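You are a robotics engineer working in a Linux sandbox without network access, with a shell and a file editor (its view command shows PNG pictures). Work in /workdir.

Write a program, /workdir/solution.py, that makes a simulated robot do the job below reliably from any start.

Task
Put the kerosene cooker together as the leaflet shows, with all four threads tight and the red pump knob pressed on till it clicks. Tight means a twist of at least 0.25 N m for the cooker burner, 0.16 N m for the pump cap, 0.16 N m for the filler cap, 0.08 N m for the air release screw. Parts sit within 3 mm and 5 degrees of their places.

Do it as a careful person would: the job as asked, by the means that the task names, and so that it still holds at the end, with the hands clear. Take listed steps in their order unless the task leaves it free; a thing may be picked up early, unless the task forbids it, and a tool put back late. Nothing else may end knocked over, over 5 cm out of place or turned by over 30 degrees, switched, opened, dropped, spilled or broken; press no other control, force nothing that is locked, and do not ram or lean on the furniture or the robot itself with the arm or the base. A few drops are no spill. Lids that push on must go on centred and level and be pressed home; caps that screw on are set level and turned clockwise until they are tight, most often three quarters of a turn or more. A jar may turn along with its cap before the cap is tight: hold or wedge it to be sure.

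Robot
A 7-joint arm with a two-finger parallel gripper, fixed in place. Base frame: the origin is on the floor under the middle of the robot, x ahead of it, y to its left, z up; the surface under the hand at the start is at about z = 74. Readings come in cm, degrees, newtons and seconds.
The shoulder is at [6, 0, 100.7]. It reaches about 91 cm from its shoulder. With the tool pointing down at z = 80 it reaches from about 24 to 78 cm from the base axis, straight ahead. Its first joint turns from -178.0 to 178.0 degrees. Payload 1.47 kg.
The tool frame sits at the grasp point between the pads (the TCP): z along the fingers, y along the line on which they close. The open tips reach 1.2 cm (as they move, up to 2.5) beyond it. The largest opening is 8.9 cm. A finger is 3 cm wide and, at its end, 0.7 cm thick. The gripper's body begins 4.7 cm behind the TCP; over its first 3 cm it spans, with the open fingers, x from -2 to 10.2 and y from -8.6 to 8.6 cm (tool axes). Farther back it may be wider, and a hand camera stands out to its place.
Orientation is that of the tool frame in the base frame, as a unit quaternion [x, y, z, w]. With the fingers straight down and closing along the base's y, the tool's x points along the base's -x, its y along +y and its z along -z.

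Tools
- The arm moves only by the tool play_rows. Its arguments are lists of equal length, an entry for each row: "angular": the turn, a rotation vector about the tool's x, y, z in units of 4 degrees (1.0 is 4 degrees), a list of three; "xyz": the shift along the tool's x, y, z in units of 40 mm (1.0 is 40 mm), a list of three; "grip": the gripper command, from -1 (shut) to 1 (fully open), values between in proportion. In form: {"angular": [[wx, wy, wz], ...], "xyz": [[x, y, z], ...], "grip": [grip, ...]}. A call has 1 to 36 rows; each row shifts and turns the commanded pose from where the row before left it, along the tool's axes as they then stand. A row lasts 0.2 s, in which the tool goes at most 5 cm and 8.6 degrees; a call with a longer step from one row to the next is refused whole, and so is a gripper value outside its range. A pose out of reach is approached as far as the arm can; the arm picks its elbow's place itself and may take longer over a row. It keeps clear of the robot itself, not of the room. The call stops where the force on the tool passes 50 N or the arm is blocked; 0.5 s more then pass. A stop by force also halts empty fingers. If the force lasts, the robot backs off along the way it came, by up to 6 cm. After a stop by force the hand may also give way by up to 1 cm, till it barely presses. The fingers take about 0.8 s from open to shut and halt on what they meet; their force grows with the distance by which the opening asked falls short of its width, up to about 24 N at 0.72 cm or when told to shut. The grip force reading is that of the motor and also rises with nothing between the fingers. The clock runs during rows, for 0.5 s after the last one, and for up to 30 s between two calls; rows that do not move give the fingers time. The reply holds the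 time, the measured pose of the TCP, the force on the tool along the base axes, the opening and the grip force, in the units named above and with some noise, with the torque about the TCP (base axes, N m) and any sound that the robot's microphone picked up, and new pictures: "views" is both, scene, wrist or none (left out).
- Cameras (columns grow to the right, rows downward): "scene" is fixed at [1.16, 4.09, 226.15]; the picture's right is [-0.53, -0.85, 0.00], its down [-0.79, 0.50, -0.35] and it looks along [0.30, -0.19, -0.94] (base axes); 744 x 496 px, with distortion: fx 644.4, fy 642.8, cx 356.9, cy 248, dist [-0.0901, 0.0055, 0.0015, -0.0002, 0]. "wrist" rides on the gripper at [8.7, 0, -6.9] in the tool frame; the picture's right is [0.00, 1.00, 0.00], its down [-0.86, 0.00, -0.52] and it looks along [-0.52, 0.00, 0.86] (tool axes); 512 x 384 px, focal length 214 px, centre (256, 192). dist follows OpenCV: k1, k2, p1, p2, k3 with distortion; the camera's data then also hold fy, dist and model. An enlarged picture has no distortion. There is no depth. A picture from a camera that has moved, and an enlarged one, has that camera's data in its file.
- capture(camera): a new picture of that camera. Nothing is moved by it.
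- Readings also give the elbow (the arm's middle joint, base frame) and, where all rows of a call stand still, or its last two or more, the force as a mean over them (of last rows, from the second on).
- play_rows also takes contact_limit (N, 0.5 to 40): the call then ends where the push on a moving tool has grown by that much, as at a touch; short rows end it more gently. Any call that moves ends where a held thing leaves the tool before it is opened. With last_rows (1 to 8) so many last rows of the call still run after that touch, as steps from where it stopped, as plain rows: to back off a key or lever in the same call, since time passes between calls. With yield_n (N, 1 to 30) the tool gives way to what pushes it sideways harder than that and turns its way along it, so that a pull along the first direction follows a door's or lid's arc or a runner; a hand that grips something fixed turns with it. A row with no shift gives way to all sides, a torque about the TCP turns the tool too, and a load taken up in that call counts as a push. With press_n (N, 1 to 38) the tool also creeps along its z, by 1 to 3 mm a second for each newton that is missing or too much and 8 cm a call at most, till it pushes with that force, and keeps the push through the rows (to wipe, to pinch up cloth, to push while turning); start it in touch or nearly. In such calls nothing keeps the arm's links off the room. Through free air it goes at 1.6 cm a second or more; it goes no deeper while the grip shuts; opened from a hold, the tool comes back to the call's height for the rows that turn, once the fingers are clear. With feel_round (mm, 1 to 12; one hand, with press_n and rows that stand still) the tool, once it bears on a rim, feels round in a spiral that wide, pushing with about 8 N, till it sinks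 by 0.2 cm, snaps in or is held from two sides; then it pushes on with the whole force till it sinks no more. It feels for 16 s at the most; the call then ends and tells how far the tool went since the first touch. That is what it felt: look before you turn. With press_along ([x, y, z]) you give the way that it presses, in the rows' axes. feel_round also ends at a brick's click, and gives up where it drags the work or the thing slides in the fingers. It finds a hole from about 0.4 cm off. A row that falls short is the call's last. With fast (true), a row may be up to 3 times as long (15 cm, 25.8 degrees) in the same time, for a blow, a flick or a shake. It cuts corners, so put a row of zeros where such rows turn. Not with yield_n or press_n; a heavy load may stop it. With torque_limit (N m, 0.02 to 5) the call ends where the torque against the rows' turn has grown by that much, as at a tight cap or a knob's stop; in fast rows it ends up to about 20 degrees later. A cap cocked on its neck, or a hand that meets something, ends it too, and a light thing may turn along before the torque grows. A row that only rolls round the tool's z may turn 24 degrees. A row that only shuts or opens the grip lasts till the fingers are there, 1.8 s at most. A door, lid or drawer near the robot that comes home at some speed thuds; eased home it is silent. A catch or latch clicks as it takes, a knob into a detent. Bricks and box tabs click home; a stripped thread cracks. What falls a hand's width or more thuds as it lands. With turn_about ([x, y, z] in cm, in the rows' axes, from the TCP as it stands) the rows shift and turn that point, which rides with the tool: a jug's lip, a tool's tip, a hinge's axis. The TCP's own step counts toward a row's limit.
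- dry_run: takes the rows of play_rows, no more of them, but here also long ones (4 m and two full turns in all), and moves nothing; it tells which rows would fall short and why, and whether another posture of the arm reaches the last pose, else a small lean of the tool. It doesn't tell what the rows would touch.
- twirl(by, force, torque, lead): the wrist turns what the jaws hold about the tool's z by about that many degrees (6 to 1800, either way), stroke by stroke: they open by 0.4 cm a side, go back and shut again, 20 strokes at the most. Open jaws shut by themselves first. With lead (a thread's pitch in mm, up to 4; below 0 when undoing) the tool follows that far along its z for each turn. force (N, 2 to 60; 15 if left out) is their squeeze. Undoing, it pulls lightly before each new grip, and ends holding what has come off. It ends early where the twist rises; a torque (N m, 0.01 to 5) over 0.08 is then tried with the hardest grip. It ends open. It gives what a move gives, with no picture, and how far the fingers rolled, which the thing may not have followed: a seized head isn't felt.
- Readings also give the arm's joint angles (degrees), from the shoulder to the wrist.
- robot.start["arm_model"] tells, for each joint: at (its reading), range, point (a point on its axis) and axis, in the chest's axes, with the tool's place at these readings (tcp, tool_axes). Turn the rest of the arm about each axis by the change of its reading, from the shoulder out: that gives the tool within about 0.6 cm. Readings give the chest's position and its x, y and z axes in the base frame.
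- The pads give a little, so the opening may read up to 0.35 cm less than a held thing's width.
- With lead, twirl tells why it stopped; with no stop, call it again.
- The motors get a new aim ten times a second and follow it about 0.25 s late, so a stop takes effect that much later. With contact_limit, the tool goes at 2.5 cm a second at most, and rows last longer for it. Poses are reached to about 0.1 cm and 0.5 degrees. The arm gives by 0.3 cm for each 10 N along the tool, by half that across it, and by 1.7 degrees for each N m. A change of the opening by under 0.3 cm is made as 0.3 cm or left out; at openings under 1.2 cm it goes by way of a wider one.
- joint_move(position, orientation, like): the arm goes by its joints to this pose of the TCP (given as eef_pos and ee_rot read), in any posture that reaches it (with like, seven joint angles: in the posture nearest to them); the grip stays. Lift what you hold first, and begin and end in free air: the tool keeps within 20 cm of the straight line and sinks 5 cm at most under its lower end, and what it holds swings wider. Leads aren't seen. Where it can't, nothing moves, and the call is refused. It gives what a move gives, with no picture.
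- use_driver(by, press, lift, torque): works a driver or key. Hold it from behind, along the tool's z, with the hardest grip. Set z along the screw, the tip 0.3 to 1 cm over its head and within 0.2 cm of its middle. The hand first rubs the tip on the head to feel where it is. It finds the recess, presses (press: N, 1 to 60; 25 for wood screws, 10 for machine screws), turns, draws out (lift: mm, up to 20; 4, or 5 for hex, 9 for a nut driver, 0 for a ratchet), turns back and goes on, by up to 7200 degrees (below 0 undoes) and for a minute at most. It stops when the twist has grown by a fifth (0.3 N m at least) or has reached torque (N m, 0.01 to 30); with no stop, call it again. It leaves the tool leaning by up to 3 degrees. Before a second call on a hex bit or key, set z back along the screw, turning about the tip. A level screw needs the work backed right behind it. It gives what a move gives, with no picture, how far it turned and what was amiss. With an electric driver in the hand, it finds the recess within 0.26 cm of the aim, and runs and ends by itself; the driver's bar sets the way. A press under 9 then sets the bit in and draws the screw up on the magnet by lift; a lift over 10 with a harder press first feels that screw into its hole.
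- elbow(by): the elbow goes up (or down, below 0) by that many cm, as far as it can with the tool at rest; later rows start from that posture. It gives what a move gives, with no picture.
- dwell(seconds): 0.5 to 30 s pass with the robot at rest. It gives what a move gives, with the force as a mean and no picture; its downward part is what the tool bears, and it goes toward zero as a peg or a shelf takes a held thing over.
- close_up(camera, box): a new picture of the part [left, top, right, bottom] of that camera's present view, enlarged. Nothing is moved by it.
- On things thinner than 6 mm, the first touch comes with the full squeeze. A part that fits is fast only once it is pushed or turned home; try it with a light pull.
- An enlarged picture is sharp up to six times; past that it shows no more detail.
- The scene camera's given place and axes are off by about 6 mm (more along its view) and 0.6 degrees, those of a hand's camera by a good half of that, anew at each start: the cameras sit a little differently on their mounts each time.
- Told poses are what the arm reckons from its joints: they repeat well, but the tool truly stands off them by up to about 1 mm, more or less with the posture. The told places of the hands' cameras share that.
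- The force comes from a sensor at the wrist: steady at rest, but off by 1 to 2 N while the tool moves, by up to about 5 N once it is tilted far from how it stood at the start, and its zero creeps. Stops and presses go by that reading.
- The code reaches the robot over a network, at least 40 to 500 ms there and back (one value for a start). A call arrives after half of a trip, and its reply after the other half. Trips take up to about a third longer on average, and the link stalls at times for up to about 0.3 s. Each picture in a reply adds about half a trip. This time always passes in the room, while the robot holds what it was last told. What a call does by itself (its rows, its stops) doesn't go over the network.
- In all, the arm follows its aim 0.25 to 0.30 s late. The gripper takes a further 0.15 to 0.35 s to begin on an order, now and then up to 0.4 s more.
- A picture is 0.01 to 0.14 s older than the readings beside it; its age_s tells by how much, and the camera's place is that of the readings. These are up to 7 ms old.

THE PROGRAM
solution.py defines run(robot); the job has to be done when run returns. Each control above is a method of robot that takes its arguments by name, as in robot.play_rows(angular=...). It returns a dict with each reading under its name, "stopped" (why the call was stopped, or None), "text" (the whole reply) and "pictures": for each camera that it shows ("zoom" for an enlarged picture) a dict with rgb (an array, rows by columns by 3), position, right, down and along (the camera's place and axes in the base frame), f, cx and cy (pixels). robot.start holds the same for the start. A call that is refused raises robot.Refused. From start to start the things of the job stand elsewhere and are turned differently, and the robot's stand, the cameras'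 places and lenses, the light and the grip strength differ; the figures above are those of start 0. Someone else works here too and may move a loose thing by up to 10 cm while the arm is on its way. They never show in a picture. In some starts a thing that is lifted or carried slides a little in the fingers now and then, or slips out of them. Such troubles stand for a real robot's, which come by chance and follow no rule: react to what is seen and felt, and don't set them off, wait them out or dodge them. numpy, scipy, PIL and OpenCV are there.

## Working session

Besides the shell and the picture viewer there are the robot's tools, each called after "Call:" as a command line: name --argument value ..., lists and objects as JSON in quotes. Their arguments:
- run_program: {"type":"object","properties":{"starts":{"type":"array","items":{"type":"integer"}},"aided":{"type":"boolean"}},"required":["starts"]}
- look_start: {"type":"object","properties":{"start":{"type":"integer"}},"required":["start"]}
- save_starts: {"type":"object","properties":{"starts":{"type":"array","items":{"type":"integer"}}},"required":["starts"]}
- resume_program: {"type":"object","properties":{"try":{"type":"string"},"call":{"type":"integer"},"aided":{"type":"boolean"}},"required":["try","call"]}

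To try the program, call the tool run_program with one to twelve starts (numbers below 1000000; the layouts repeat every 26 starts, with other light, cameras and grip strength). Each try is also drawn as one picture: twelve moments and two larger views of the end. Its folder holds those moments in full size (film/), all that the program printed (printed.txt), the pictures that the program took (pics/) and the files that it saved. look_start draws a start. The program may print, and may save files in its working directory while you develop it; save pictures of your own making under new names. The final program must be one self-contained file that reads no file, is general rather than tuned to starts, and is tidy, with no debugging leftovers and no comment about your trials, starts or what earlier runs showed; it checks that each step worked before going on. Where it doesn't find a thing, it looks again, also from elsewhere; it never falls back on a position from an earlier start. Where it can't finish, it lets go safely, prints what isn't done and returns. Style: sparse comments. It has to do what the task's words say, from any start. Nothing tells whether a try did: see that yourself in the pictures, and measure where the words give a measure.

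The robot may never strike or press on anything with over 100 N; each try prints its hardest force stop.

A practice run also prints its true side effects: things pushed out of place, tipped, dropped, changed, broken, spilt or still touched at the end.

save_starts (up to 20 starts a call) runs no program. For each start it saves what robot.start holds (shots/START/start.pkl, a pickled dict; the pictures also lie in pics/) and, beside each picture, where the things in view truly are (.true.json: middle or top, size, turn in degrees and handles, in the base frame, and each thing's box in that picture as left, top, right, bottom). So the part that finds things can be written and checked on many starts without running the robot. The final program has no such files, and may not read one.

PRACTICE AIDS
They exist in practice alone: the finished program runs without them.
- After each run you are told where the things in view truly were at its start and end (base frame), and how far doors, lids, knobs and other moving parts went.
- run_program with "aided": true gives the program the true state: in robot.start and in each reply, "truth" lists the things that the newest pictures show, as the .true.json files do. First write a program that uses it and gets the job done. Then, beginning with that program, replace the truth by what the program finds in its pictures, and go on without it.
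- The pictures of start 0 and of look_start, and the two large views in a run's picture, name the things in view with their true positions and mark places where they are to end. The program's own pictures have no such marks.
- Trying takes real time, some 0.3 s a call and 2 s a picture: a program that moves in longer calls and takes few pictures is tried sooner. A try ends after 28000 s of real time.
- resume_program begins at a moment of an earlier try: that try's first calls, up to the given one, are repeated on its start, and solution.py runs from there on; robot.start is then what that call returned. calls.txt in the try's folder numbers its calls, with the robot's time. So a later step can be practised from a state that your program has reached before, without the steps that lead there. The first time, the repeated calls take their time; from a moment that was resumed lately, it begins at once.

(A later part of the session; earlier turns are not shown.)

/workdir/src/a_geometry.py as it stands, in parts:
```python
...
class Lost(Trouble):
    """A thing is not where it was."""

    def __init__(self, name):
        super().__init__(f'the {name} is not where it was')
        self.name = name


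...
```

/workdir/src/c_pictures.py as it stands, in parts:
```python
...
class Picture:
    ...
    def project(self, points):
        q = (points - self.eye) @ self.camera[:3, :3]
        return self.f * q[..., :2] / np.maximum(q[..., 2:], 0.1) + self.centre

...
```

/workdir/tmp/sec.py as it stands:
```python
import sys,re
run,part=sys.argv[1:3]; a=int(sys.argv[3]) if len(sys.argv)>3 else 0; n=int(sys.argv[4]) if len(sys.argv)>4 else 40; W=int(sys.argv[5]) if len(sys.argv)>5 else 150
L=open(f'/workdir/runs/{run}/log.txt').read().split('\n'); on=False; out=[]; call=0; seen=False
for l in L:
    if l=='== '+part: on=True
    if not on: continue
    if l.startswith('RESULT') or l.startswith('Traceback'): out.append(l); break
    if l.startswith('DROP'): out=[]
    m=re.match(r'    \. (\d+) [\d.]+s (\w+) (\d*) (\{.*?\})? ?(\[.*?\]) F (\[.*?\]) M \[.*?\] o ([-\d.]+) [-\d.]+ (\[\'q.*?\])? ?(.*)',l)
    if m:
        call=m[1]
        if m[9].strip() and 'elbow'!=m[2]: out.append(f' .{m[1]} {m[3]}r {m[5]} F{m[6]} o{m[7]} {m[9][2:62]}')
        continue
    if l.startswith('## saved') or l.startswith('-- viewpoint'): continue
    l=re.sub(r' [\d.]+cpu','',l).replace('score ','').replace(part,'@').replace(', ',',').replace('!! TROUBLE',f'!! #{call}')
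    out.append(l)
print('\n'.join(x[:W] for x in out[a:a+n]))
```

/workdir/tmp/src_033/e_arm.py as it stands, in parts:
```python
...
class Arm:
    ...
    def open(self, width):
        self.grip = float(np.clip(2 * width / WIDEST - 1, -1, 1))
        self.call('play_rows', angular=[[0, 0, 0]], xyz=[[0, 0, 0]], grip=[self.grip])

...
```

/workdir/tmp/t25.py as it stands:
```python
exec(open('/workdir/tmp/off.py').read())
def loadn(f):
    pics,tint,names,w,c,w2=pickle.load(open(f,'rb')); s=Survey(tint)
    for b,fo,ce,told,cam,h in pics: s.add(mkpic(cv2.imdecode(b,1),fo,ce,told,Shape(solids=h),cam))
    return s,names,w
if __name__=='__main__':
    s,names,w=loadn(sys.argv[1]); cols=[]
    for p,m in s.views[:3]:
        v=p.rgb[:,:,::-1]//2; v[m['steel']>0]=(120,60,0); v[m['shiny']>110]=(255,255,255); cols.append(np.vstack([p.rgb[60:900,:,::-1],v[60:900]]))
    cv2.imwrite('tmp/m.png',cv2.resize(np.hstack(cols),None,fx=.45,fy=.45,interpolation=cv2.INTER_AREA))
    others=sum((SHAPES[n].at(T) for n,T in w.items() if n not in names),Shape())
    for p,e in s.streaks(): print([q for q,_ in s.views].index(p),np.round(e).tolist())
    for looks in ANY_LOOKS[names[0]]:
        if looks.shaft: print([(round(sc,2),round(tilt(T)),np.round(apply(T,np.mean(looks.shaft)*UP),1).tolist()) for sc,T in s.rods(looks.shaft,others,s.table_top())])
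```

Call:
run_program --starts '[12,13,14,15,17,1,3,8]' --aided true

```text
start 12: the program ran to its end; ended at 1957 s after 1255 calls; force stops 0; side effects: none; picture: runs/045_start12/film.png
truly, at the start (base frame, cm): kerosene cooker body middle [53.4, -8.1, 80.1], turned -101.0 degrees; spirit cup middle [38.7, 45.3, 74.7], turned -130.0 degrees; inner burner cap middle [36.2, 9.9, 75.2], turned -141.0 degrees; outer burner cap middle [57.2, 32.8, 75.6], turned -159.0 degrees; wind ring middle [37.9, 20.9, 75.3], turned -104.0 degrees; cooker leg middle [50.2, 31.0, 81.6], turned -91.0 degrees; cooker leg middle [50.1, 25.7, 81.6], turned -91.0 degrees; cooker leg middle [50.1, 20.3, 81.6], turned -91.0 degrees; cooker leg middle [50.0, 15.0, 81.6], turned -91.0 degrees; pan support middle [61.8, -42.3, 75.0], turned -82.0 degrees; pump plunger middle [46.1, -31.0, 79.5], turned -111.0 degrees; cooker burner middle [59.4, 15.4, 76.9], turned 87.0 degrees; pump cap middle [42.2, -49.6, 74.7], turned 12.0 degrees; pump knob middle [32.6, -34.0, 75.0], turned 23.0 degrees; filler cap middle [37.7, -29.8, 74.8], turned -92.0 degrees; air release screw middle [30.5, -21.6, 74.7], turned 115.0 degrees
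truly, at the end (base frame, cm): kerosene cooker body middle [53.4, -8.1, 80.1], turned -101.0 degrees; spirit cup middle [37.2, 47.1, 74.7], turned -117.0 degrees; inner burner cap middle [36.2, 9.9, 75.2], turned -141.0 degrees; outer burner cap middle [57.2, 32.8, 75.6], turned -159.0 degrees; wind ring middle [31.5, 24.4, 75.3], turned -59.0 degrees; cooker leg middle [60.6, -10.2, 82.2], turned 153.0 degrees; cooker leg middle [49.4, -3.8, 76.6], turned -172.0 degrees; cooker leg middle [35.5, 38.3, 81.7], turned -127.0 degrees; cooker leg middle [35.3, 39.9, 78.2], turned -33.0 degrees; pan support middle [61.8, -42.3, 75.0], turned -82.0 degrees; pump plunger middle [57.3, -19.5, 84.9], turned 74.0 degrees; cooker burner middle [59.4, 15.4, 76.9], turned 87.0 degrees; pump cap middle [42.2, -49.6, 74.7], turned 12.0 degrees; pump knob middle [32.6, -34.0, 75.0], turned 23.0 degrees; filler cap middle [37.7, -29.8, 74.8], turned -92.0 degrees; air release screw middle [44.9, -17.1, 87.1], turned -116.0 degrees

start 13: the program ran to its end; ended at 1566 s after 1173 calls; force stops 0; side effects: none; picture: runs/045_start13/film.png
truly, at the start (base frame, cm): kerosene cooker body middle [41.4, -29.1, 80.1], turned -45.0 degrees; spirit cup middle [31.6, -9.1, 74.7], turned -136.0 degrees; inner burner cap middle [53.9, -14.1, 75.2], turned 17.0 degrees; outer burner cap middle [87.8, -3.6, 75.6], turned -106.0 degrees; wind ring middle [43.8, -5.0, 75.3], turned -172.0 degrees; cooker leg middle [73.1, -2.1, 81.6], turned -113.0 degrees; cooker leg middle [71.0, -7.0, 81.6], turned -113.0 degrees; cooker leg middle [68.8, -12.0, 81.6], turned -113.0 degrees; cooker leg middle [66.7, -16.8, 81.6], turned -113.0 degrees; pan support middle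 [18.8, -62.7, 75.0], turned -139.0 degrees; pump plunger middle [21.6, -38.0, 79.5], turned -159.0 degrees; cooker burner middle [60.5, 6.7, 76.9], turned -107.0 degrees; pump cap middle [16.5, -44.0, 74.7], turned 119.0 degrees; pump knob middle [11.9, -33.9, 75.0], turned 152.0 degrees; filler cap middle [5.0, -44.8, 74.8], turned -97.0 degrees; air release screw middle [27.4, -48.3, 74.7], turned -147.0 degrees
truly, at the end (base frame, cm): kerosene cooker body middle [41.4, -29.1, 80.1], turned -45.0 degrees; spirit cup middle [31.6, -9.1, 74.7], turned -136.0 degrees; inner burner cap middle [53.9, -14.1, 75.2], turned 17.0 degrees; outer burner cap middle [87.8, -3.6, 75.6], turned -106.0 degrees; wind ring middle [43.8, -5.0, 75.3], turned -172.0 degrees; cooker leg middle [47.3, -24.4, 82.2], turned -135.0 degrees; cooker leg middle [36.6, -34.9, 82.2], turned -124.0 degrees; cooker leg middle [36.8, -13.7, 82.2], turned -131.0 degrees; cooker leg middle [39.9, -25.3, 77.7], turned -136.0 degrees; pan support middle [18.8, -62.7, 75.0], turned -139.0 degrees; pump plunger middle [39.6, -43.6, 74.8], turned -133.0 degrees; cooker burner middle [60.5, 6.7, 76.9], turned -107.0 degrees; pump cap middle [16.5, -44.0, 74.7], turned 119.0 degrees; pump knob middle [11.9, -33.9, 75.0], turned 152.0 degrees; filler cap middle [5.0, -44.8, 74.8], turned -97.0 degrees; air release screw middle [44.1, -41.2, 87.1], turned -135.0 degrees

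start 14: the program ran to its end; ended at 1680 s after 1042 calls; force stops 0; side effects: none; picture: runs/045_start14/film.png
truly, at the start (base frame, cm): kerosene cooker body middle [39.5, 40.9, 80.1], turned -133.0 degrees; spirit cup middle [13.8, 39.2, 74.7], turned -106.0 degrees; inner burner cap middle [34.5, 58.2, 75.2], turned 148.0 degrees; outer burner cap middle [3.0, 57.1, 75.6], turned 27.0 degrees; wind ring middle [6.3, 68.0, 75.3], turned -124.0 degrees; cooker leg middle [16.2, 61.3, 81.6], turned -51.0 degrees; cooker leg middle [19.6, 57.2, 81.6], turned -51.0 degrees; cooker leg middle [23.0, 53.0, 81.6], turned -51.0 degrees; cooker leg middle [26.3, 48.9, 81.6], turned -51.0 degrees; pan support middle [60.7, 18.9, 75.0], turned -24.0 degrees; pump plunger middle [47.0, 8.4, 79.5], turned -38.0 degrees; cooker burner middle [22.2, 28.5, 76.9], turned -31.0 degrees; pump cap middle [50.6, 1.6, 74.7], turned 89.0 degrees; pump knob middle [32.8, 18.1, 75.0], turned 132.0 degrees; filler cap middle [35.1, 13.2, 74.8], turned 145.0 degrees; air release screw middle [65.1, -13.7, 74.7], turned 84.0 degrees
truly, at the end (base frame, cm): kerosene cooker body middle [39.5, 40.9, 80.1], turned -133.0 degrees; spirit cup middle [13.8, 39.2, 74.7], turned -106.0 degrees; inner burner cap middle [34.9, 58.4, 75.2], turned 145.0 degrees; outer burner cap middle [3.0, 57.1, 75.6], turned 27.0 degrees; wind ring middle [6.3, 68.0, 75.3], turned -124.0 degrees; cooker leg middle [44.5, 35.2, 82.2], turned -88.0 degrees; cooker leg middle [33.5, 45.4, 82.2], turned 91.0 degrees; cooker leg middle [23.6, 91.7, 74.6], turned 96.0 degrees; cooker leg middle [43.7, 56.4, 82.2], turned 90.0 degrees; pan support middle [60.7, 18.9, 75.0], turned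 -24.0 degrees; pump plunger middle [36.8, 29.1, 84.9], turned -76.0 degrees; cooker burner middle [22.2, 28.5, 76.9], turned -31.0 degrees; pump cap middle [50.6, 1.6, 74.7], turned 89.0 degrees; pump knob middle [32.2, 17.8, 75.0], turned 132.0 degrees; filler cap middle [35.1, 13.2, 74.8], turned 145.0 degrees; air release screw middle [27.6, 37.7, 87.1], turned -28.0 degrees

start 15: the program ran to its end; ended at 1700 s after 1044 calls; force stops 0; side effects: none; picture: runs/045_start15/film.png
truly, at the start (base frame, cm): kerosene cooker body middle [39.0, 41.6, 80.1], turned 131.0 degrees; spirit cup middle [23.5, 28.7, 74.7], turned -117.0 degrees; inner burner cap middle [14.4, 37.7, 75.2], turned 108.0 degrees; outer burner cap middle [8.2, 47.8, 75.6], turned 61.0 degrees; wind ring middle [-5.9, 57.5, 75.3], turned 169.0 degrees; cooker leg middle [7.8, 65.7, 81.6], turned -47.0 degrees; cooker leg middle [11.4, 61.8, 81.6], turned -47.0 degrees; cooker leg middle [15.1, 57.9, 81.6], turned -47.0 degrees; cooker leg middle [18.7, 54.0, 81.6], turned -47.0 degrees; pan support middle [65.3, 17.8, 75.0], turned 150.0 degrees; pump plunger middle [34.7, 15.7, 79.5], turned -42.0 degrees; cooker burner middle [27.6, 65.7, 76.9], turned -114.0 degrees; pump cap middle [29.8, 21.4, 74.7], turned -12.0 degrees; pump knob middle [53.7, 28.8, 75.0], turned -108.0 degrees; filler cap middle [48.1, 3.9, 74.8], turned 130.0 degrees; air release screw middle [66.7, -0.2, 74.7], turned -155.0 degrees
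truly, at the end (base frame, cm): kerosene cooker body middle [39.0, 41.7, 80.1], turned 131.0 degrees; spirit cup middle [23.5, 28.7, 74.7], turned -117.0 degrees; inner burner cap middle [14.4, 37.7, 75.2], turned 108.0 degrees; outer burner cap middle [8.2, 47.8, 75.6], turned 61.0 degrees; wind ring middle [-5.9, 57.5, 75.3], turned 169.0 degrees; cooker leg middle [32.8, 37.3, 82.2], turned -79.0 degrees; cooker leg middle [35.4, 61.0, 74.6], turned -51.0 degrees; cooker leg middle [42.7, 26.0, 82.2], turned -171.0 degrees; cooker leg middle [54.0, 35.9, 82.2], turned 7.0 degrees; pan support middle [65.3, 17.8, 75.0], turned 150.0 degrees; pump plunger middle [27.5, 45.5, 84.9], turned -10.0 degrees; pump cap middle [29.8, 21.4, 74.7], turned -12.0 degrees; pump knob middle [48.0, 16.1, 75.0], turned -118.0 degrees; filler cap middle [48.1, 3.9, 74.8], turned 130.0 degrees; air release screw middle [59.0, 0.2, 75.3], turned -87.0 degrees; wooden leg holder middle [13.2, 59.8, 75.8], turned -47.0 degrees

start 17: the program ran to its end; ended at 1589 s after 1100 calls; force stops 0; side effects: none; picture: runs/045_start17/film.png
truly, at the start (base frame, cm): kerosene cooker body middle [39.8, 41.7, 80.1], turned 129.0 degrees; spirit cup middle [22.4, 32.5, 74.7], turned 173.0 degrees; inner burner cap middle [16.6, 47.7, 75.2], turned -159.0 degrees; outer burner cap middle [29.3, 73.5, 75.6], turned -176.0 degrees; wind ring middle [-6.3, 73.8, 75.3], turned 155.0 degrees; cooker leg middle [8.9, 66.8, 81.6], turned -35.0 degrees; cooker leg middle [13.2, 63.8, 81.6], turned -35.0 degrees; cooker leg middle [17.6, 60.7, 81.6], turned -35.0 degrees; cooker leg middle [22.0, 57.6, 81.6], turned -35.0 degrees; pan support middle [69.8, 22.3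, 75.0], turned -117.0 degrees; pump plunger middle [53.4, 15.5, 79.5], turned -50.0 degrees; cooker burner middle [11.9, 52.4, 76.9], turned 42.0 degrees; pump cap middle [27.2, 22.3, 74.7], turned -31.0 degrees; pump knob middle [48.4, 0.9, 75.0], turned 125.0 degrees; filler cap middle [63.9, -0.6, 74.8], turned 131.0 degrees; air release screw middle [55.7, 28.3, 74.7], turned 40.0 degrees
truly, at the end (base frame, cm): kerosene cooker body middle [39.8, 41.7, 80.1], turned 129.0 degrees; spirit cup middle [22.4, 32.5, 74.7], turned 173.0 degrees; inner burner cap middle [16.6, 47.7, 75.2], turned -159.0 degrees; outer burner cap middle [29.3, 73.5, 75.6], turned -176.0 degrees; wind ring middle [-6.3, 73.8, 75.3], turned 155.0 degrees; cooker leg middle [33.5, 37.6, 82.2], turned -66.0 degrees; cooker leg middle [45.2, 47.0, 82.2], turned 22.0 degrees; cooker leg middle [40.8, 33.9, 82.2], turned -102.0 degrees; cooker leg middle [31.1, 61.4, 74.6], turned 126.0 degrees; pan support middle [69.8, 22.3, 75.0], turned -117.0 degrees; pump plunger middle [56.1, 19.1, 74.8], turned -141.0 degrees; cooker burner middle [11.8, 50.6, 76.3], turned 27.0 degrees; pump cap middle [27.2, 22.3, 74.7], turned -31.0 degrees; pump knob middle [48.4, 0.9, 75.0], turned 125.0 degrees; filler cap middle [63.9, -0.6, 74.8], turned 131.0 degrees; air release screw middle [38.4, 54.0, 87.1], turned -35.0 degrees

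start 1: the program ran to its end; ended at 1704 s after 1311 calls; force stops 0; side effects: none; picture: runs/045_start1/film.png
truly, at the start (base frame, cm): kerosene cooker body middle [68.4, -3.7, 80.1], turned -72.0 degrees; spirit cup middle [47.8, -4.6, 74.7], turned -156.0 degrees; inner burner cap middle [50.1, 17.2, 75.2], turned 4.0 degrees; outer burner cap middle [84.3, 25.6, 75.6], turned -160.0 degrees; wind ring middle [47.3, 42.5, 75.3], turned -120.0 degrees; cooker leg middle [61.7, 34.5, 81.6], turned -80.0 degrees; cooker leg middle [62.6, 29.2, 81.6], turned -80.0 degrees; cooker leg middle [63.5, 23.9, 81.6], turned -80.0 degrees; cooker leg middle [64.3, 18.7, 81.6], turned -80.0 degrees; pan support middle [68.3, -33.0, 75.0], turned -83.0 degrees; pump plunger middle [48.4, -29.2, 79.5], turned -102.0 degrees; cooker burner middle [47.3, 4.5, 76.9], turned -155.0 degrees; pump cap middle [49.6, -46.9, 74.7], turned 13.0 degrees; pump knob middle [48.2, -12.9, 75.0], turned -160.0 degrees; filler cap middle [70.9, -51.3, 74.8], turned 133.0 degrees; air release screw middle [46.7, -19.0, 74.7], turned -161.0 degrees
truly, at the end (base frame, cm): kerosene cooker body middle [65.8, -3.3, 80.1], turned -77.0 degrees; spirit cup middle [47.8, -4.6, 74.7], turned -156.0 degrees; inner burner cap middle [50.1, 17.2, 75.2], turned 4.0 degrees; outer burner cap middle [84.3, 25.6, 75.6], turned -160.0 degrees; wind ring middle [47.3, 42.5, 75.3], turned -120.0 degrees; cooker leg middle [73.2, -2.3, 82.2], turned -107.0 degrees; cooker leg middle [61.0, -4.2, 77.1], turned -39.0 degrees; cooker leg middle [84.3, 21.0, 74.6], turned 33.0 degrees; cooker leg middle [55.2, 8.8, 82.2], turned -111.0 degrees; pan support middle [68.3,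 -33.0, 75.0], turned -83.0 degrees; pump plunger middle [51.3, -27.8, 82.9], turned -92.0 degrees; cooker burner middle [47.3, 4.5, 76.9], turned -155.0 degrees; pump cap middle [49.6, -46.9, 74.7], turned 13.0 degrees; pump knob middle [48.2, -12.9, 75.0], turned -160.0 degrees; filler cap middle [70.9, -51.3, 74.8], turned 133.0 degrees; air release screw middle [61.8, -15.0, 87.1], turned -107.0 degrees

start 3: the program ran to its end; ended at 1572 s after 897 calls; force stops 0; side effects: none; picture: runs/045_start3/film.png
truly, at the start (base frame, cm): kerosene cooker body middle [32.1, 37.1, 80.1], turned -48.0 degrees; spirit cup middle [20.5, 77.1, 74.7], turned -135.0 degrees; inner burner cap middle [5.5, 50.9, 75.2], turned 144.0 degrees; outer burner cap middle [35.1, 67.1, 75.6], turned -82.0 degrees; wind ring middle [14.5, 53.9, 75.3], turned -4.0 degrees; cooker leg middle [14.8, 70.7, 81.6], turned -45.0 degrees; cooker leg middle [18.6, 67.0, 81.6], turned -45.0 degrees; cooker leg middle [22.4, 63.1, 81.6], turned -45.0 degrees; cooker leg middle [26.2, 59.4, 81.6], turned -45.0 degrees; pan support middle [62.2, 23.4, 75.0], turned -126.0 degrees; pump plunger middle [52.0, 11.7, 79.5], turned -50.0 degrees; cooker burner middle [8.1, 64.8, 76.9], turned 40.0 degrees; pump cap middle [49.0, 42.0, 74.7], turned -127.0 degrees; pump knob middle [65.1, 7.4, 75.0], turned 130.0 degrees; filler cap middle [55.9, 3.8, 74.8], turned -119.0 degrees; air release screw middle [62.8, -3.7, 74.7], turned -36.0 degrees
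truly, at the end (base frame, cm): kerosene cooker body middle [32.1, 37.0, 80.1], turned -48.0 degrees; spirit cup middle [20.5, 77.1, 74.7], turned -135.0 degrees; inner burner cap middle [5.5, 50.9, 75.2], turned 144.0 degrees; outer burner cap middle [35.1, 67.1, 75.6], turned -82.0 degrees; wind ring middle [14.5, 53.9, 75.3], turned -4.0 degrees; cooker leg middle [38.2, 41.5, 82.2], turned -77.0 degrees; cooker leg middle [27.1, 31.4, 82.2], turned 113.0 degrees; cooker leg middle [28.1, 52.6, 82.2], turned 152.0 degrees; cooker leg middle [17.0, 42.5, 82.2], turned -26.0 degrees; pan support middle [27.6, 42.1, 89.0], turned -138.0 degrees; pump plunger middle [43.6, 33.4, 84.9], turned 99.0 degrees; cooker burner middle [8.1, 64.8, 76.9], turned 40.0 degrees; pump cap middle [49.0, 42.0, 74.7], turned -127.0 degrees; pump knob middle [65.1, 7.4, 75.0], turned 130.0 degrees; filler cap middle [55.9, 3.8, 74.8], turned -119.0 degrees; air release screw middle [34.3, 24.9, 87.1], turned -48.0 degrees

start 8: the program ran to its end; ended at 2106 s after 1079 calls; force stops 0; side effects: none; picture: runs/045_start8/film.png
truly, at the start (base frame, cm): kerosene cooker body middle [49.2, -5.4, 80.1], turned -88.0 degrees; spirit cup middle [30.8, 1.8, 74.7], turned -61.0 degrees; inner burner cap middle [30.5, 8.7, 75.2], turned 21.0 degrees; outer burner cap middle [32.1, 27.2, 75.6], turned -93.0 degrees; wind ring middle [35.2, 18.2, 75.3], turned 23.0 degrees; cooker leg middle [61.5, 31.3, 81.6], turned -86.0 degrees; cooker leg middle [61.9, 26.0, 81.6], turned -86.0 degrees; cooker leg middle [62.3, 20.7, 81.6], turned -86.0 degrees; cooker leg middle [62.7, 15.4, 81.6], turned -86.0 degrees; pan support middle [53.3, -46.4, 75.0], turned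 168.0 degrees; pump plunger middle [35.7, -27.5, 79.5], turned -113.0 degrees; cooker burner middle [39.7, 39.2, 76.9], turned 145.0 degrees; pump cap middle [29.8, -15.7, 74.7], turned -118.0 degrees; pump knob middle [35.0, -53.9, 75.0], turned -22.0 degrees; filler cap middle [31.0, -40.0, 74.8], turned 4.0 degrees; air release screw middle [46.6, -32.5, 74.7], turned 151.0 degrees
truly, at the end (base frame, cm): kerosene cooker body middle [49.2, -5.4, 80.1], turned -88.0 degrees; spirit cup middle [30.8, 1.8, 74.7], turned -61.0 degrees; inner burner cap middle [30.5, 8.7, 75.2], turned 21.0 degrees; outer burner cap middle [32.1, 27.2, 75.6], turned -93.0 degrees; wind ring middle [35.2, 18.2, 75.3], turned 23.0 degrees; cooker leg middle [56.8, -5.9, 82.2], turned -133.0 degrees; cooker leg middle [41.8, -6.3, 82.2], turned 43.0 degrees; cooker leg middle [56.3, 9.1, 82.2], turned -38.0 degrees; cooker leg middle [41.3, 8.7, 82.2], turned 50.0 degrees; pan support middle [49.0, 1.4, 89.0], turned -178.0 degrees; pump plunger middle [55.5, -15.6, 84.9], turned 133.0 degrees; cooker burner middle [39.9, 39.1, 76.9], turned 144.0 degrees; pump cap middle [29.8, -15.7, 74.7], turned -118.0 degrees; pump knob middle [35.0, -53.9, 75.0], turned -22.0 degrees; filler cap middle [31.0, -40.0, 74.8], turned 4.0 degrees; air release screw middle [39.2, 39.2, 80.5], turned -59.0 degrees
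```

```bash
cd /workdir; grep RESULT runs/045_start*/log.txt | grep -v ' - => ok' | grep -v 'pan supp' | sed 's#runs/045_start##; s#/log.txt:RESULT##; s/ is not where it was/ lost/' | cut -c1-120
```

```text
1 leg 1 tilt 102 cz 3.0 gap 2.0 went 4 => ok 339 s
1 leg 2 tilt 90 cz 0.6 gap 2.7 went 17 => FAILED the leg 2 is out of reach 84 s
1 leg 3 tilt 68 cz 3.1 gap 0.8 went 1 => FAILED search 396 s
1 air screw tilt 112 cz 0.7 gap 3.5 went 11 => ok 273 s
1 plunger tilt 0 cz 8.9 gap 5.2 went 6 => FAILED the plunger lost 481 s
12 leg 1 tilt 25 cz 9.4 gap 2.0 went 10 => FAILED search 392 s
12 leg 2 - => FAILED search 391 s
12 leg 3 tilt 79 cz 2.6 gap 2.4 went 2 => FAILED stopped on the way (stopped in row 2: the force on 469 s
12 air screw tilt 0 cz 1.3 gap 8.1 went 8 => ok 208 s
12 plunger tilt 91 cz 0.8 gap 3.3 went 13 => ok 283 s
13 leg 1 tilt 62 cz 3.7 gap 1.2 went 6 => FAILED search 426 s
13 leg 2 tilt 90 cz 0.6 gap 3.1 went 2 => ok 254 s
13 leg 3 tilt 90 cz 0.6 gap 4.8 went 9 => ok 211 s
13 air screw tilt 0 cz 1.3 gap 6.4 went 6 => ok 243 s
13 plunger tilt 91 cz 0.8 gap 1.8 went 6 => FAILED the plunger lost 298 s
14 leg 1 tilt 90 cz 0.6 gap 1.9 went 2 => ok 400 s
14 leg 2 tilt 0 cz 7.0 gap 3.8 went 6 => FAILED the leg 2 is out of reach 287 s
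14 leg 3 tilt 74 cz 2.5 gap 3.2 went 6 => ok 266 s
14 air screw tilt 0 cz 1.3 gap 3.4 went 6 => ok 259 s
14 plunger tilt 91 cz 0.8 gap 3.1 went 8 => ok 327 s
15 leg 1 tilt 90 cz 3.4 gap 0.8 went 1 => ok 367 s
15 leg 2 tilt 108 cz 2.4 gap 2.8 went 6 => ok 252 s
15 leg 3 tilt 90 cz 0.6 gap 2.2 went 8 => FAILED something is in the way (stopped in row 7: the for 435 s
15 air screw tilt 69 cz 1.3 gap 10.0 went 9 => FAILED search 420 s
15 plunger tilt 0 cz 4.9 gap 3.3 went 5 => ok 108 s
17 leg 1 tilt 90 cz 0.6 gap 5.6 went 7 => FAILED the leg 1 lost 488 s
17 leg 2 tilt 0 cz 8.2 gap 3.9 went 4 => FAILED search 383 s
17 leg 3 tilt 54 cz 9.1 gap 0.7 went 5 => ok 229 s
17 air screw tilt 0 cz 1.3 gap 2.3 went 6 => ok 185 s
17 plunger tilt 91 cz 0.8 gap 1.7 went 14 => FAILED something is in the way (stopped in row 9: the for 174 s
3 leg 1 tilt 90 cz 0.6 gap 3.0 went 2 => ok 324 s
3 leg 2 tilt 101 cz 2.9 gap 1.8 went 5 => ok 292 s
3 leg 3 tilt 90 cz 1.8 gap 0.8 went 2 => ok 256 s
3 air screw tilt 0 cz 1.3 gap 6.8 went 7 => ok 233 s
3 plunger tilt 91 cz 0.8 gap 3.5 went 2 => ok 247 s
8 leg 1 tilt 90 cz 0.6 gap 1.7 went 7 => ok 311 s
8 leg 2 tilt 94 cz 3.7 gap 2.3 went 2 => ok 306 s
8 leg 3 tilt 71 cz 2.8 gap 1.9 went 6 => ok 256 s
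8 air screw tilt 57 cz 6.5 gap 0.9 went 7 => FAILED the air screw lost 621 s
8 plunger tilt 91 cz 0.8 gap 6.3 went 12 => ok 389 s
```

```bash
cd /workdir && for x in "14 leg 2" "17 leg 1" "17 leg 2" "1 leg 2"; do set -- $x; echo "=== $x"; python3 tmp/sec.py 045_start$1 "$2 $3" 0 22 125 | grep -v '^@:'; done
```

```text
=== 14 leg 2
DROP @ tilt 0 cz 7.0 gap 3.8 went 6 at [28.8,53.3,81.0] inbody [5.0,-16.0]
!! #316 the @ is not where it was
-- note 334 missing [] {'holder': [21.4,55.0,129,0]}
  fit 23 leg 1 0.09 n 93 x [0.27,0.53] at [23.34,53.48,74.6]
  fit 24 leg 1 0.18 n 121 x [0.11,0.06] at [23.18,53.0,77.6]
-- note 366 missing [] {'@': [53.0,30.6,12,142]}
-- free_spot @ [8.9,54.9]
-- plan @ ((0,0),[27.0,54.0,81.0,75.0,44.0])
!! #383 the @ is not where it was
-- note 409 missing ['@'] {}
-- note 451 missing ['@'] {}
-- note 492 missing [] {'@': [51.1,55.1,-141,132]}
-- free_spot @ [8.9,54.9]
!! #500 the @ is out of reach
-- free_spot @ [8.9,54.9]
!! #503 the @ is out of reach
-- free_spot @ [8.9,54.9]
=== 17 leg 1
DROP @ tilt 90 cz 0.6 gap 5.6 went 7 at [31.1,61.4,74.6] inbody [28.0,-6.0]
!! #109 the @ is not where it was
-- note 128 missing [] {'holder': [15.4,62.2,145,0]}
  fit 8 @ 0.07 n 93 x [0.16,0.57] at [22.09,58.16,74.6]
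  fit 9 @ 0.14 n 122 x [0.12,0.34] at [22.06,57.92,77.6]
-- note 160 missing [] {'@': [36.5,65.3,-54,90]}
-- free_spot @ [6.0,52.0]
-- plan @ ((0,0),[68.0,66.0,77.0,-32.0,0.0])
 .175 7r [30.73, 61.59, 77.56] F[-1.6, 2.3, 0.1] o2.76 stopped in row 6: the force on the tool change']
!! #175 the @ is not where it was
-- note 192 missing [] {'holder': [15.4,62.2,145,0]}
  fit 10 @ 0.07 n 93 x [0.17,0.68] at [22.11,58.26,74.6]
  fit 11 @ 0.13 n 122 x [0.1,0.36] at [22.04,57.95,77.6]
-- note 224 missing [] {'@': [36.5,65.3,-54,90]}
-- free_spot @ [6.0,52.0]
-- plan @ ((0,3),[69.0,64.0,77.0,-33.0,0.0])
 .239 7r [28.47, 59.52, 78.01] F[-2.0, 1.5, 0.6] o2.76 stopped in row 5: the force on the tool change']
!! #239 the @ is not where it was
-- note 256 missing [] {'holder': [15.4,62.2,145,0]}
=== 17 leg 2
DROP @ tilt 0 cz 8.2 gap 3.9 went 4 at [40.8,33.9,82.2] inbody [0.0,4.0]
!! #387 the @ is not where it was
  fit 18 leg 1 0.07 n 94 x [0.59,0.26] at [43.47,26.13,75.2]
-- note 420 missing [] {'@': [33.7,63.3,-36,61]}
-- note 454 missing ['@'] {}
-- note 496 missing ['@'] {}
-- note 537 missing [] {'@': [41.2,32.6,0,0]}
  fit 19 leg 1 0.37 n 201 x [-1.29,0.52] at [40.72,33.86,74.0]
-- note 569 missing ['@'] {}
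-- note 611 missing ['@'] {}
-- note 652 missing [] {'@': [43.1,62.6,67,140]}
!! #660 the @ is not where it was
  fit 20 leg 1 0.11 n 101 x [0.59,0.25] at [43.47,26.12,75.2]
-- note 692 missing [] {'@': [34.1,63.6,-38,64]}
-- note 726 missing ['@'] {}
Traceback (most recent call last):
=== 1 leg 2
DROP @ tilt 90 cz 0.6 gap 2.7 went 17 at [84.3,21.0,74.6] inbody [-13.0,24.0]
!! #291 the @ is not where it was
  fit 22 leg 1 0.16 n 108 x [0.56,0.31] at [70.28,12.6,75.2]
-- note 322 missing [] {'@': [88.0,15.1,-148,90]}
-- free_spot @ [51.1,36.5]
!! #329 the @ is out of reach
-- free_spot @ [51.1,36.5]
!! #332 the @ is out of reach
-- free_spot @ [51.1,36.5]
!! #333 the @ is out of reach
-- free_spot @ [51.1,36.5]
!! #334 the @ is out of reach
-- free_spot @ [51.1,36.5]
!! #335 the @ is out of reach
-- free_spot @ [51.1,36.5]
```

```bash
cd /workdir && cat > tmp/t35.py <<'E'
__name__='x'; exec(open('/workdir/tmp/t25.py').read())
def view(f,pt,j,r=200):
    s,names,w=loadn(f); out=[]
    for p,m in [s.views[i] for i in j]:
        u=np.round(p.project(np.array(pt,float))).astype(int); v=p.rgb[:,:,::-1].copy(); v[m['shiny']>110,2]=255
        out.append(cv2.resize(cv2.getRectSubPix(v,(2*r,2*r),tuple(map(float,u))),(340,340)))
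    return out
ims=view('runs/045_start14/n0366_1.pkl',[28.8,53.3,81],(0,2))+view('runs/045_start17/n0160_1.pkl',[31.1,61.4,74.6],(0,2))+view('runs/045_start17/n0420_1.pkl',[40.8,33.9,82],(0,2))+view('runs/045_start13/'+sorted(glob.glob1('runs/045_start13','n*_1.pkl'))[2],[39.9,-25.3,77.7],(0,-1))
cv2.imwrite('tmp/m.png',np.vstack([np.hstack(ims[:4]),np.hstack(ims[4:])]))
E
python3 tmp/t35.py; for x in "13 leg 1" "1 leg 3" "12 leg 3" "15 leg 3"; do set -- $x; echo "=== $x"; python3 tmp/sec.py 045_start$1 "$2 $3" 0 19 125 | grep -v '^@:' | grep -v "fit\|holder\|free_spot"; done
```

```text
=== 13 leg 1
DROP @ tilt 62 cz 3.7 gap 1.2 went 6 at [39.9,-25.3,77.7] inbody [3.0,2.0]
!! #88 the @ is not where it was
-- note 115 missing [] {'@': [41.4,-24.6,-69,39]}
-- note 147 missing [] {'@': [41.2,-24.7,-70,38]}
-- note 179 missing ['@'] {}
-- note 221 missing ['@'] {}
-- note 262 missing [] {'@': [48.6,-16.0,-46,107]}
!! #270 the @ is not where it was
-- note 299 missing [] {'@': [41.4,-24.8,-72,40]}
-- note 331 missing ['@'] {}
-- note 373 missing ['@'] {}
-- note 414 missing [] {'@': [48.8,-15.9,-47,108]}
-- note 450 missing ['@'] {}
Traceback (most recent call last):
=== 1 leg 3
DROP @ tilt 68 cz 3.1 gap 0.8 went 1 at [61.0,-4.2,77.1] inbody [7.0,-5.0]
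!! #355 the @ is not where it was
-- note 386 missing [] {'@': [63.1,1.5,-21,67]}
-- note 420 missing ['@'] {}
-- note 461 missing ['@'] {}
-- note 502 missing [] {'@': [59.4,-12.7,173,133]}
-- note 539 missing ['@'] {}
-- note 581 missing ['@'] {}
-- note 622 missing [] {'@': [58.5,-4.6,0,0]}
!! #629 the @ is not where it was
-- note 662 missing [] {'@': [63.0,1.3,-20,67]}
-- note 696 missing ['@'] {}
-- note 738 missing ['@'] {}
Traceback (most recent call last):
=== 12 leg 3
DROP @ tilt 79 cz 2.6 gap 2.4 went 2 at [49.4,-3.9,76.6] inbody [3.0,-5.0]
!! #679 the @ is not where it was
-- note 712 missing [] {'@': [50.4,2.3,-8,74]}
-- plan @ ((0,0),[-4.0,44.0,78.0,86.0,-16.0])
 .732 2r [36.2, 33.43, 84.01] F[0.4, 0.0, 1.6] o1.16 stopped in row 2: the force on the tool change']
!! #732 stopped on the way (stopped in row 2: the force on the tool changed by as much as was asked)
 .739 10r [49.51, -3.08, 78.12] F[1.1, 0.7, 0.5] o1.16 stopped in row 9: the force on the tool change']
-- plan @ ((0,0),[-4.0,44.0,78.0,86.0,-16.0])
 .753 2r [36.23, 33.48, 84.04] F[0.2, 0.0, 1.8] o1.16 stopped in row 2: the force on the tool change']
!! #753 stopped on the way (stopped in row 2: the force on the tool changed by as much as was asked)
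=== 15 leg 3
DROP @ tilt 90 cz 0.6 gap 2.2 went 8 at [35.2,60.9,74.6] inbody [24.0,-10.0]
!! #493 the @ is not where it was
-- note 520 missing [] {'@': [40.7,65.3,-51,90]}
-- plan @ ((0,-3),[63.0,70.0,77.0,155.0,-0.0])
 .548 9r [3.98, 48.08, 79.68] F[0.0, 0.3, 0.7] o1.16 stopped in row 6: the force on the tool change']
!! #548 something is in the way (stopped in row 6: the force on the tool changed by as much as was asked)
 .555 10r [37.52, 62.77, 76.69] F[-0.8, 0.3, 1.0] o1.16 stopped in row 8: the force on the tool change']
-- plan @ ((0,-3),[63.0,70.0,77.0,155.0,-0.0])
```

View /workdir/tmp/m.png

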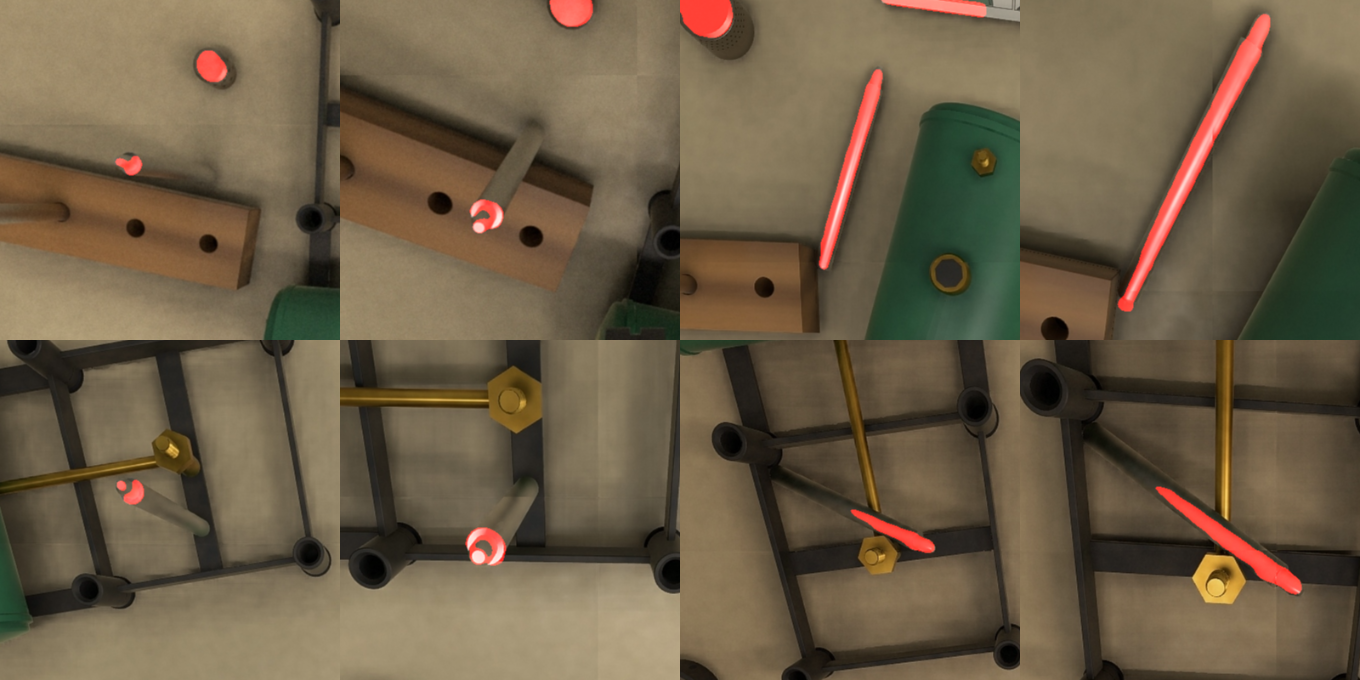

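```bash
cd /workdir && for x in "1 plunger" "13 plunger" "17 plunger"; do set -- $x; echo "=== $x"; python3 tmp/sec.py 045_start$1 "$2" 0 15 125 | grep -v '^@:' | grep -v "free_spot"; done;  python3 tmp/sec.py 045_start15 "air screw" 0 12 125
```

```text
=== 1 plunger
DROP @ tilt 0 cz 8.9 gap 5.2 went 6 at [51.3,-27.8,82.9] inbody [27.0,-20.0]
!! #929 the @ is not where it was
-- note 948 missing [] {'block': [48.4,-29.2,79,0]}
  fit 63 @ 0.09 n 95 x [-0.05,0.0] at [48.38,-29.24,74.6]
  fit 64 @ 0.26 n 96 x [2.58,1.79] at [51.01,-27.45,78.0]
-- note 980 missing [] {'@': [61.8,-1.7,-19,62]}
  fit 65 @@ 0.28 n 275 x [0.29,-0.06,-0.37] at [62.13,-1.47,75.11] tilt 62
  fit 66 @@ 0.27 n 204 x [0.06,-0.04,-0.14] at [57.95,-12.44,81.39] tilt 118
-- plan @ ((0,0),[-3.0,56.0,78.0,73.0,-29.0])
  fit 67 @@ 0.23 n 93 x [0.22,0.05,-5.17] at [62.54,-1.49,75.11] tilt 62
!! #994 the @ is not where it was
-- note 1021 missing ['@'] {}
=== 13 plunger
DROP @ tilt 91 cz 0.8 gap 1.8 went 6 at [39.6,-43.6,74.8] inbody [16.0,-12.0]
!! #952 the @ is not where it was
-- note 979 missing [] {'@': [42.1,-25.0,-76,60]}
  fit 71 @@ 0.27 n 269 x [0.18,0.12,0.17] at [42.09,-25.17,76.43] tilt 60
  fit 72 @@ 0.19 n 295 x [-0.19,0.17,-0.28] at [31.28,-27.88,82.95] tilt 120
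-- plan @ ((0,-6),[-42.0,40.0,83.0,56.0,3.0])
  fit 73 @@ 0.3 n 98 x [0.45,1.13,-0.35] at [42.54,-24.06,76.43] tilt 60
!! #992 the @ is not where it was
-- note 1019 missing [] {'@': [43.1,-24.7,-76,70]}
  fit 74 @@ 0.28 n 271 x [-0.44,-0.61,-0.52] at [43.31,-24.21,76.27] tilt 70
  fit 75 @@ 0.23 n 289 x [0.02,0.32,-0.32] at [31.32,-27.65,81.88] tilt 110
=== 17 plunger
DROP @ tilt 91 cz 0.8 gap 1.7 went 14 at [56.1,19.1,74.8] inbody [-21.0,1.0]
!! #1009 the @ is not where it was
-- note 1036 missing [] {'@': [53.1,22.5,39,90]}
  fit 61 @@ 0.55 n 282 x [0.17,0.13,-0.46] at [52.97,22.93,74.68] tilt 90
  fit 62 @@ 0.32 n 280 x [-0.41,0.13,0.35] at [61.32,13.07,74.68] tilt 90
-- plan @ ((0,-3),[21.0,54.0,77.0,109.0,0.0])
  fit 63 @@ 0.61 n 112 x [0.05,0.0,-0.5] at [53.04,22.93,74.88] tilt 91
 .1052 9r [56.37, 18.88, 79.74] F[-0.5, 0.0, 0.7] o1.48 stopped in row 9: the force on the tool change']
!! #1052 something is in the way (stopped in row 9: the force on the tool changed by as much as was asked)
-- plan @ ((0,-6),[18.0,55.0,77.0,111.0,-0.0])
  fit 64 @@ 0.59 n 110 x [-0.01,-0.0,0.04] at [53.03,22.93,74.88] tilt 91
DROP @ tilt 69 cz 1.3 gap 10.0 went 9 at [59.0,0.2,75.3] inbody [-38.0,12.0]
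@: the @ is not where it was
!! #794 the @ is not where it was
-- note 812 missing [] {'@': [40.4,40.5,-69,0]}
  fit 100 @ 0.16 n 91 x [1.54,-0.68,-9.7] at [41.13,39.0,74.0]
  fit 101 @ 0.23 n 241 x [1.89,-1.16,170.82] at [40.19,37.63,75.21] tilt 112
  fit 102 @ 0.36 n 142 x [-1.27,-0.64,170.75] at [38.04,40.02,74.83] tilt 90
-- note 835 missing [] {'@': [41.4,38.0,102,90]}
  fit 103 @ 0.26 n 263 x [-2.24,1.18,-4.47] at [41.89,40.71,74.0]
  fit 104 @ 0.19 n 197 x [-1.2,-1.02,176.23] at [40.24,37.6,75.21] tilt 112
  fit 105 @ 0.35 n 186 x [-1.41,-0.96,176.49] at [40.06,37.72,74.83] tilt 90
-- note 858 missing [] {'@': [60.7,0.9,-81,90]}
```

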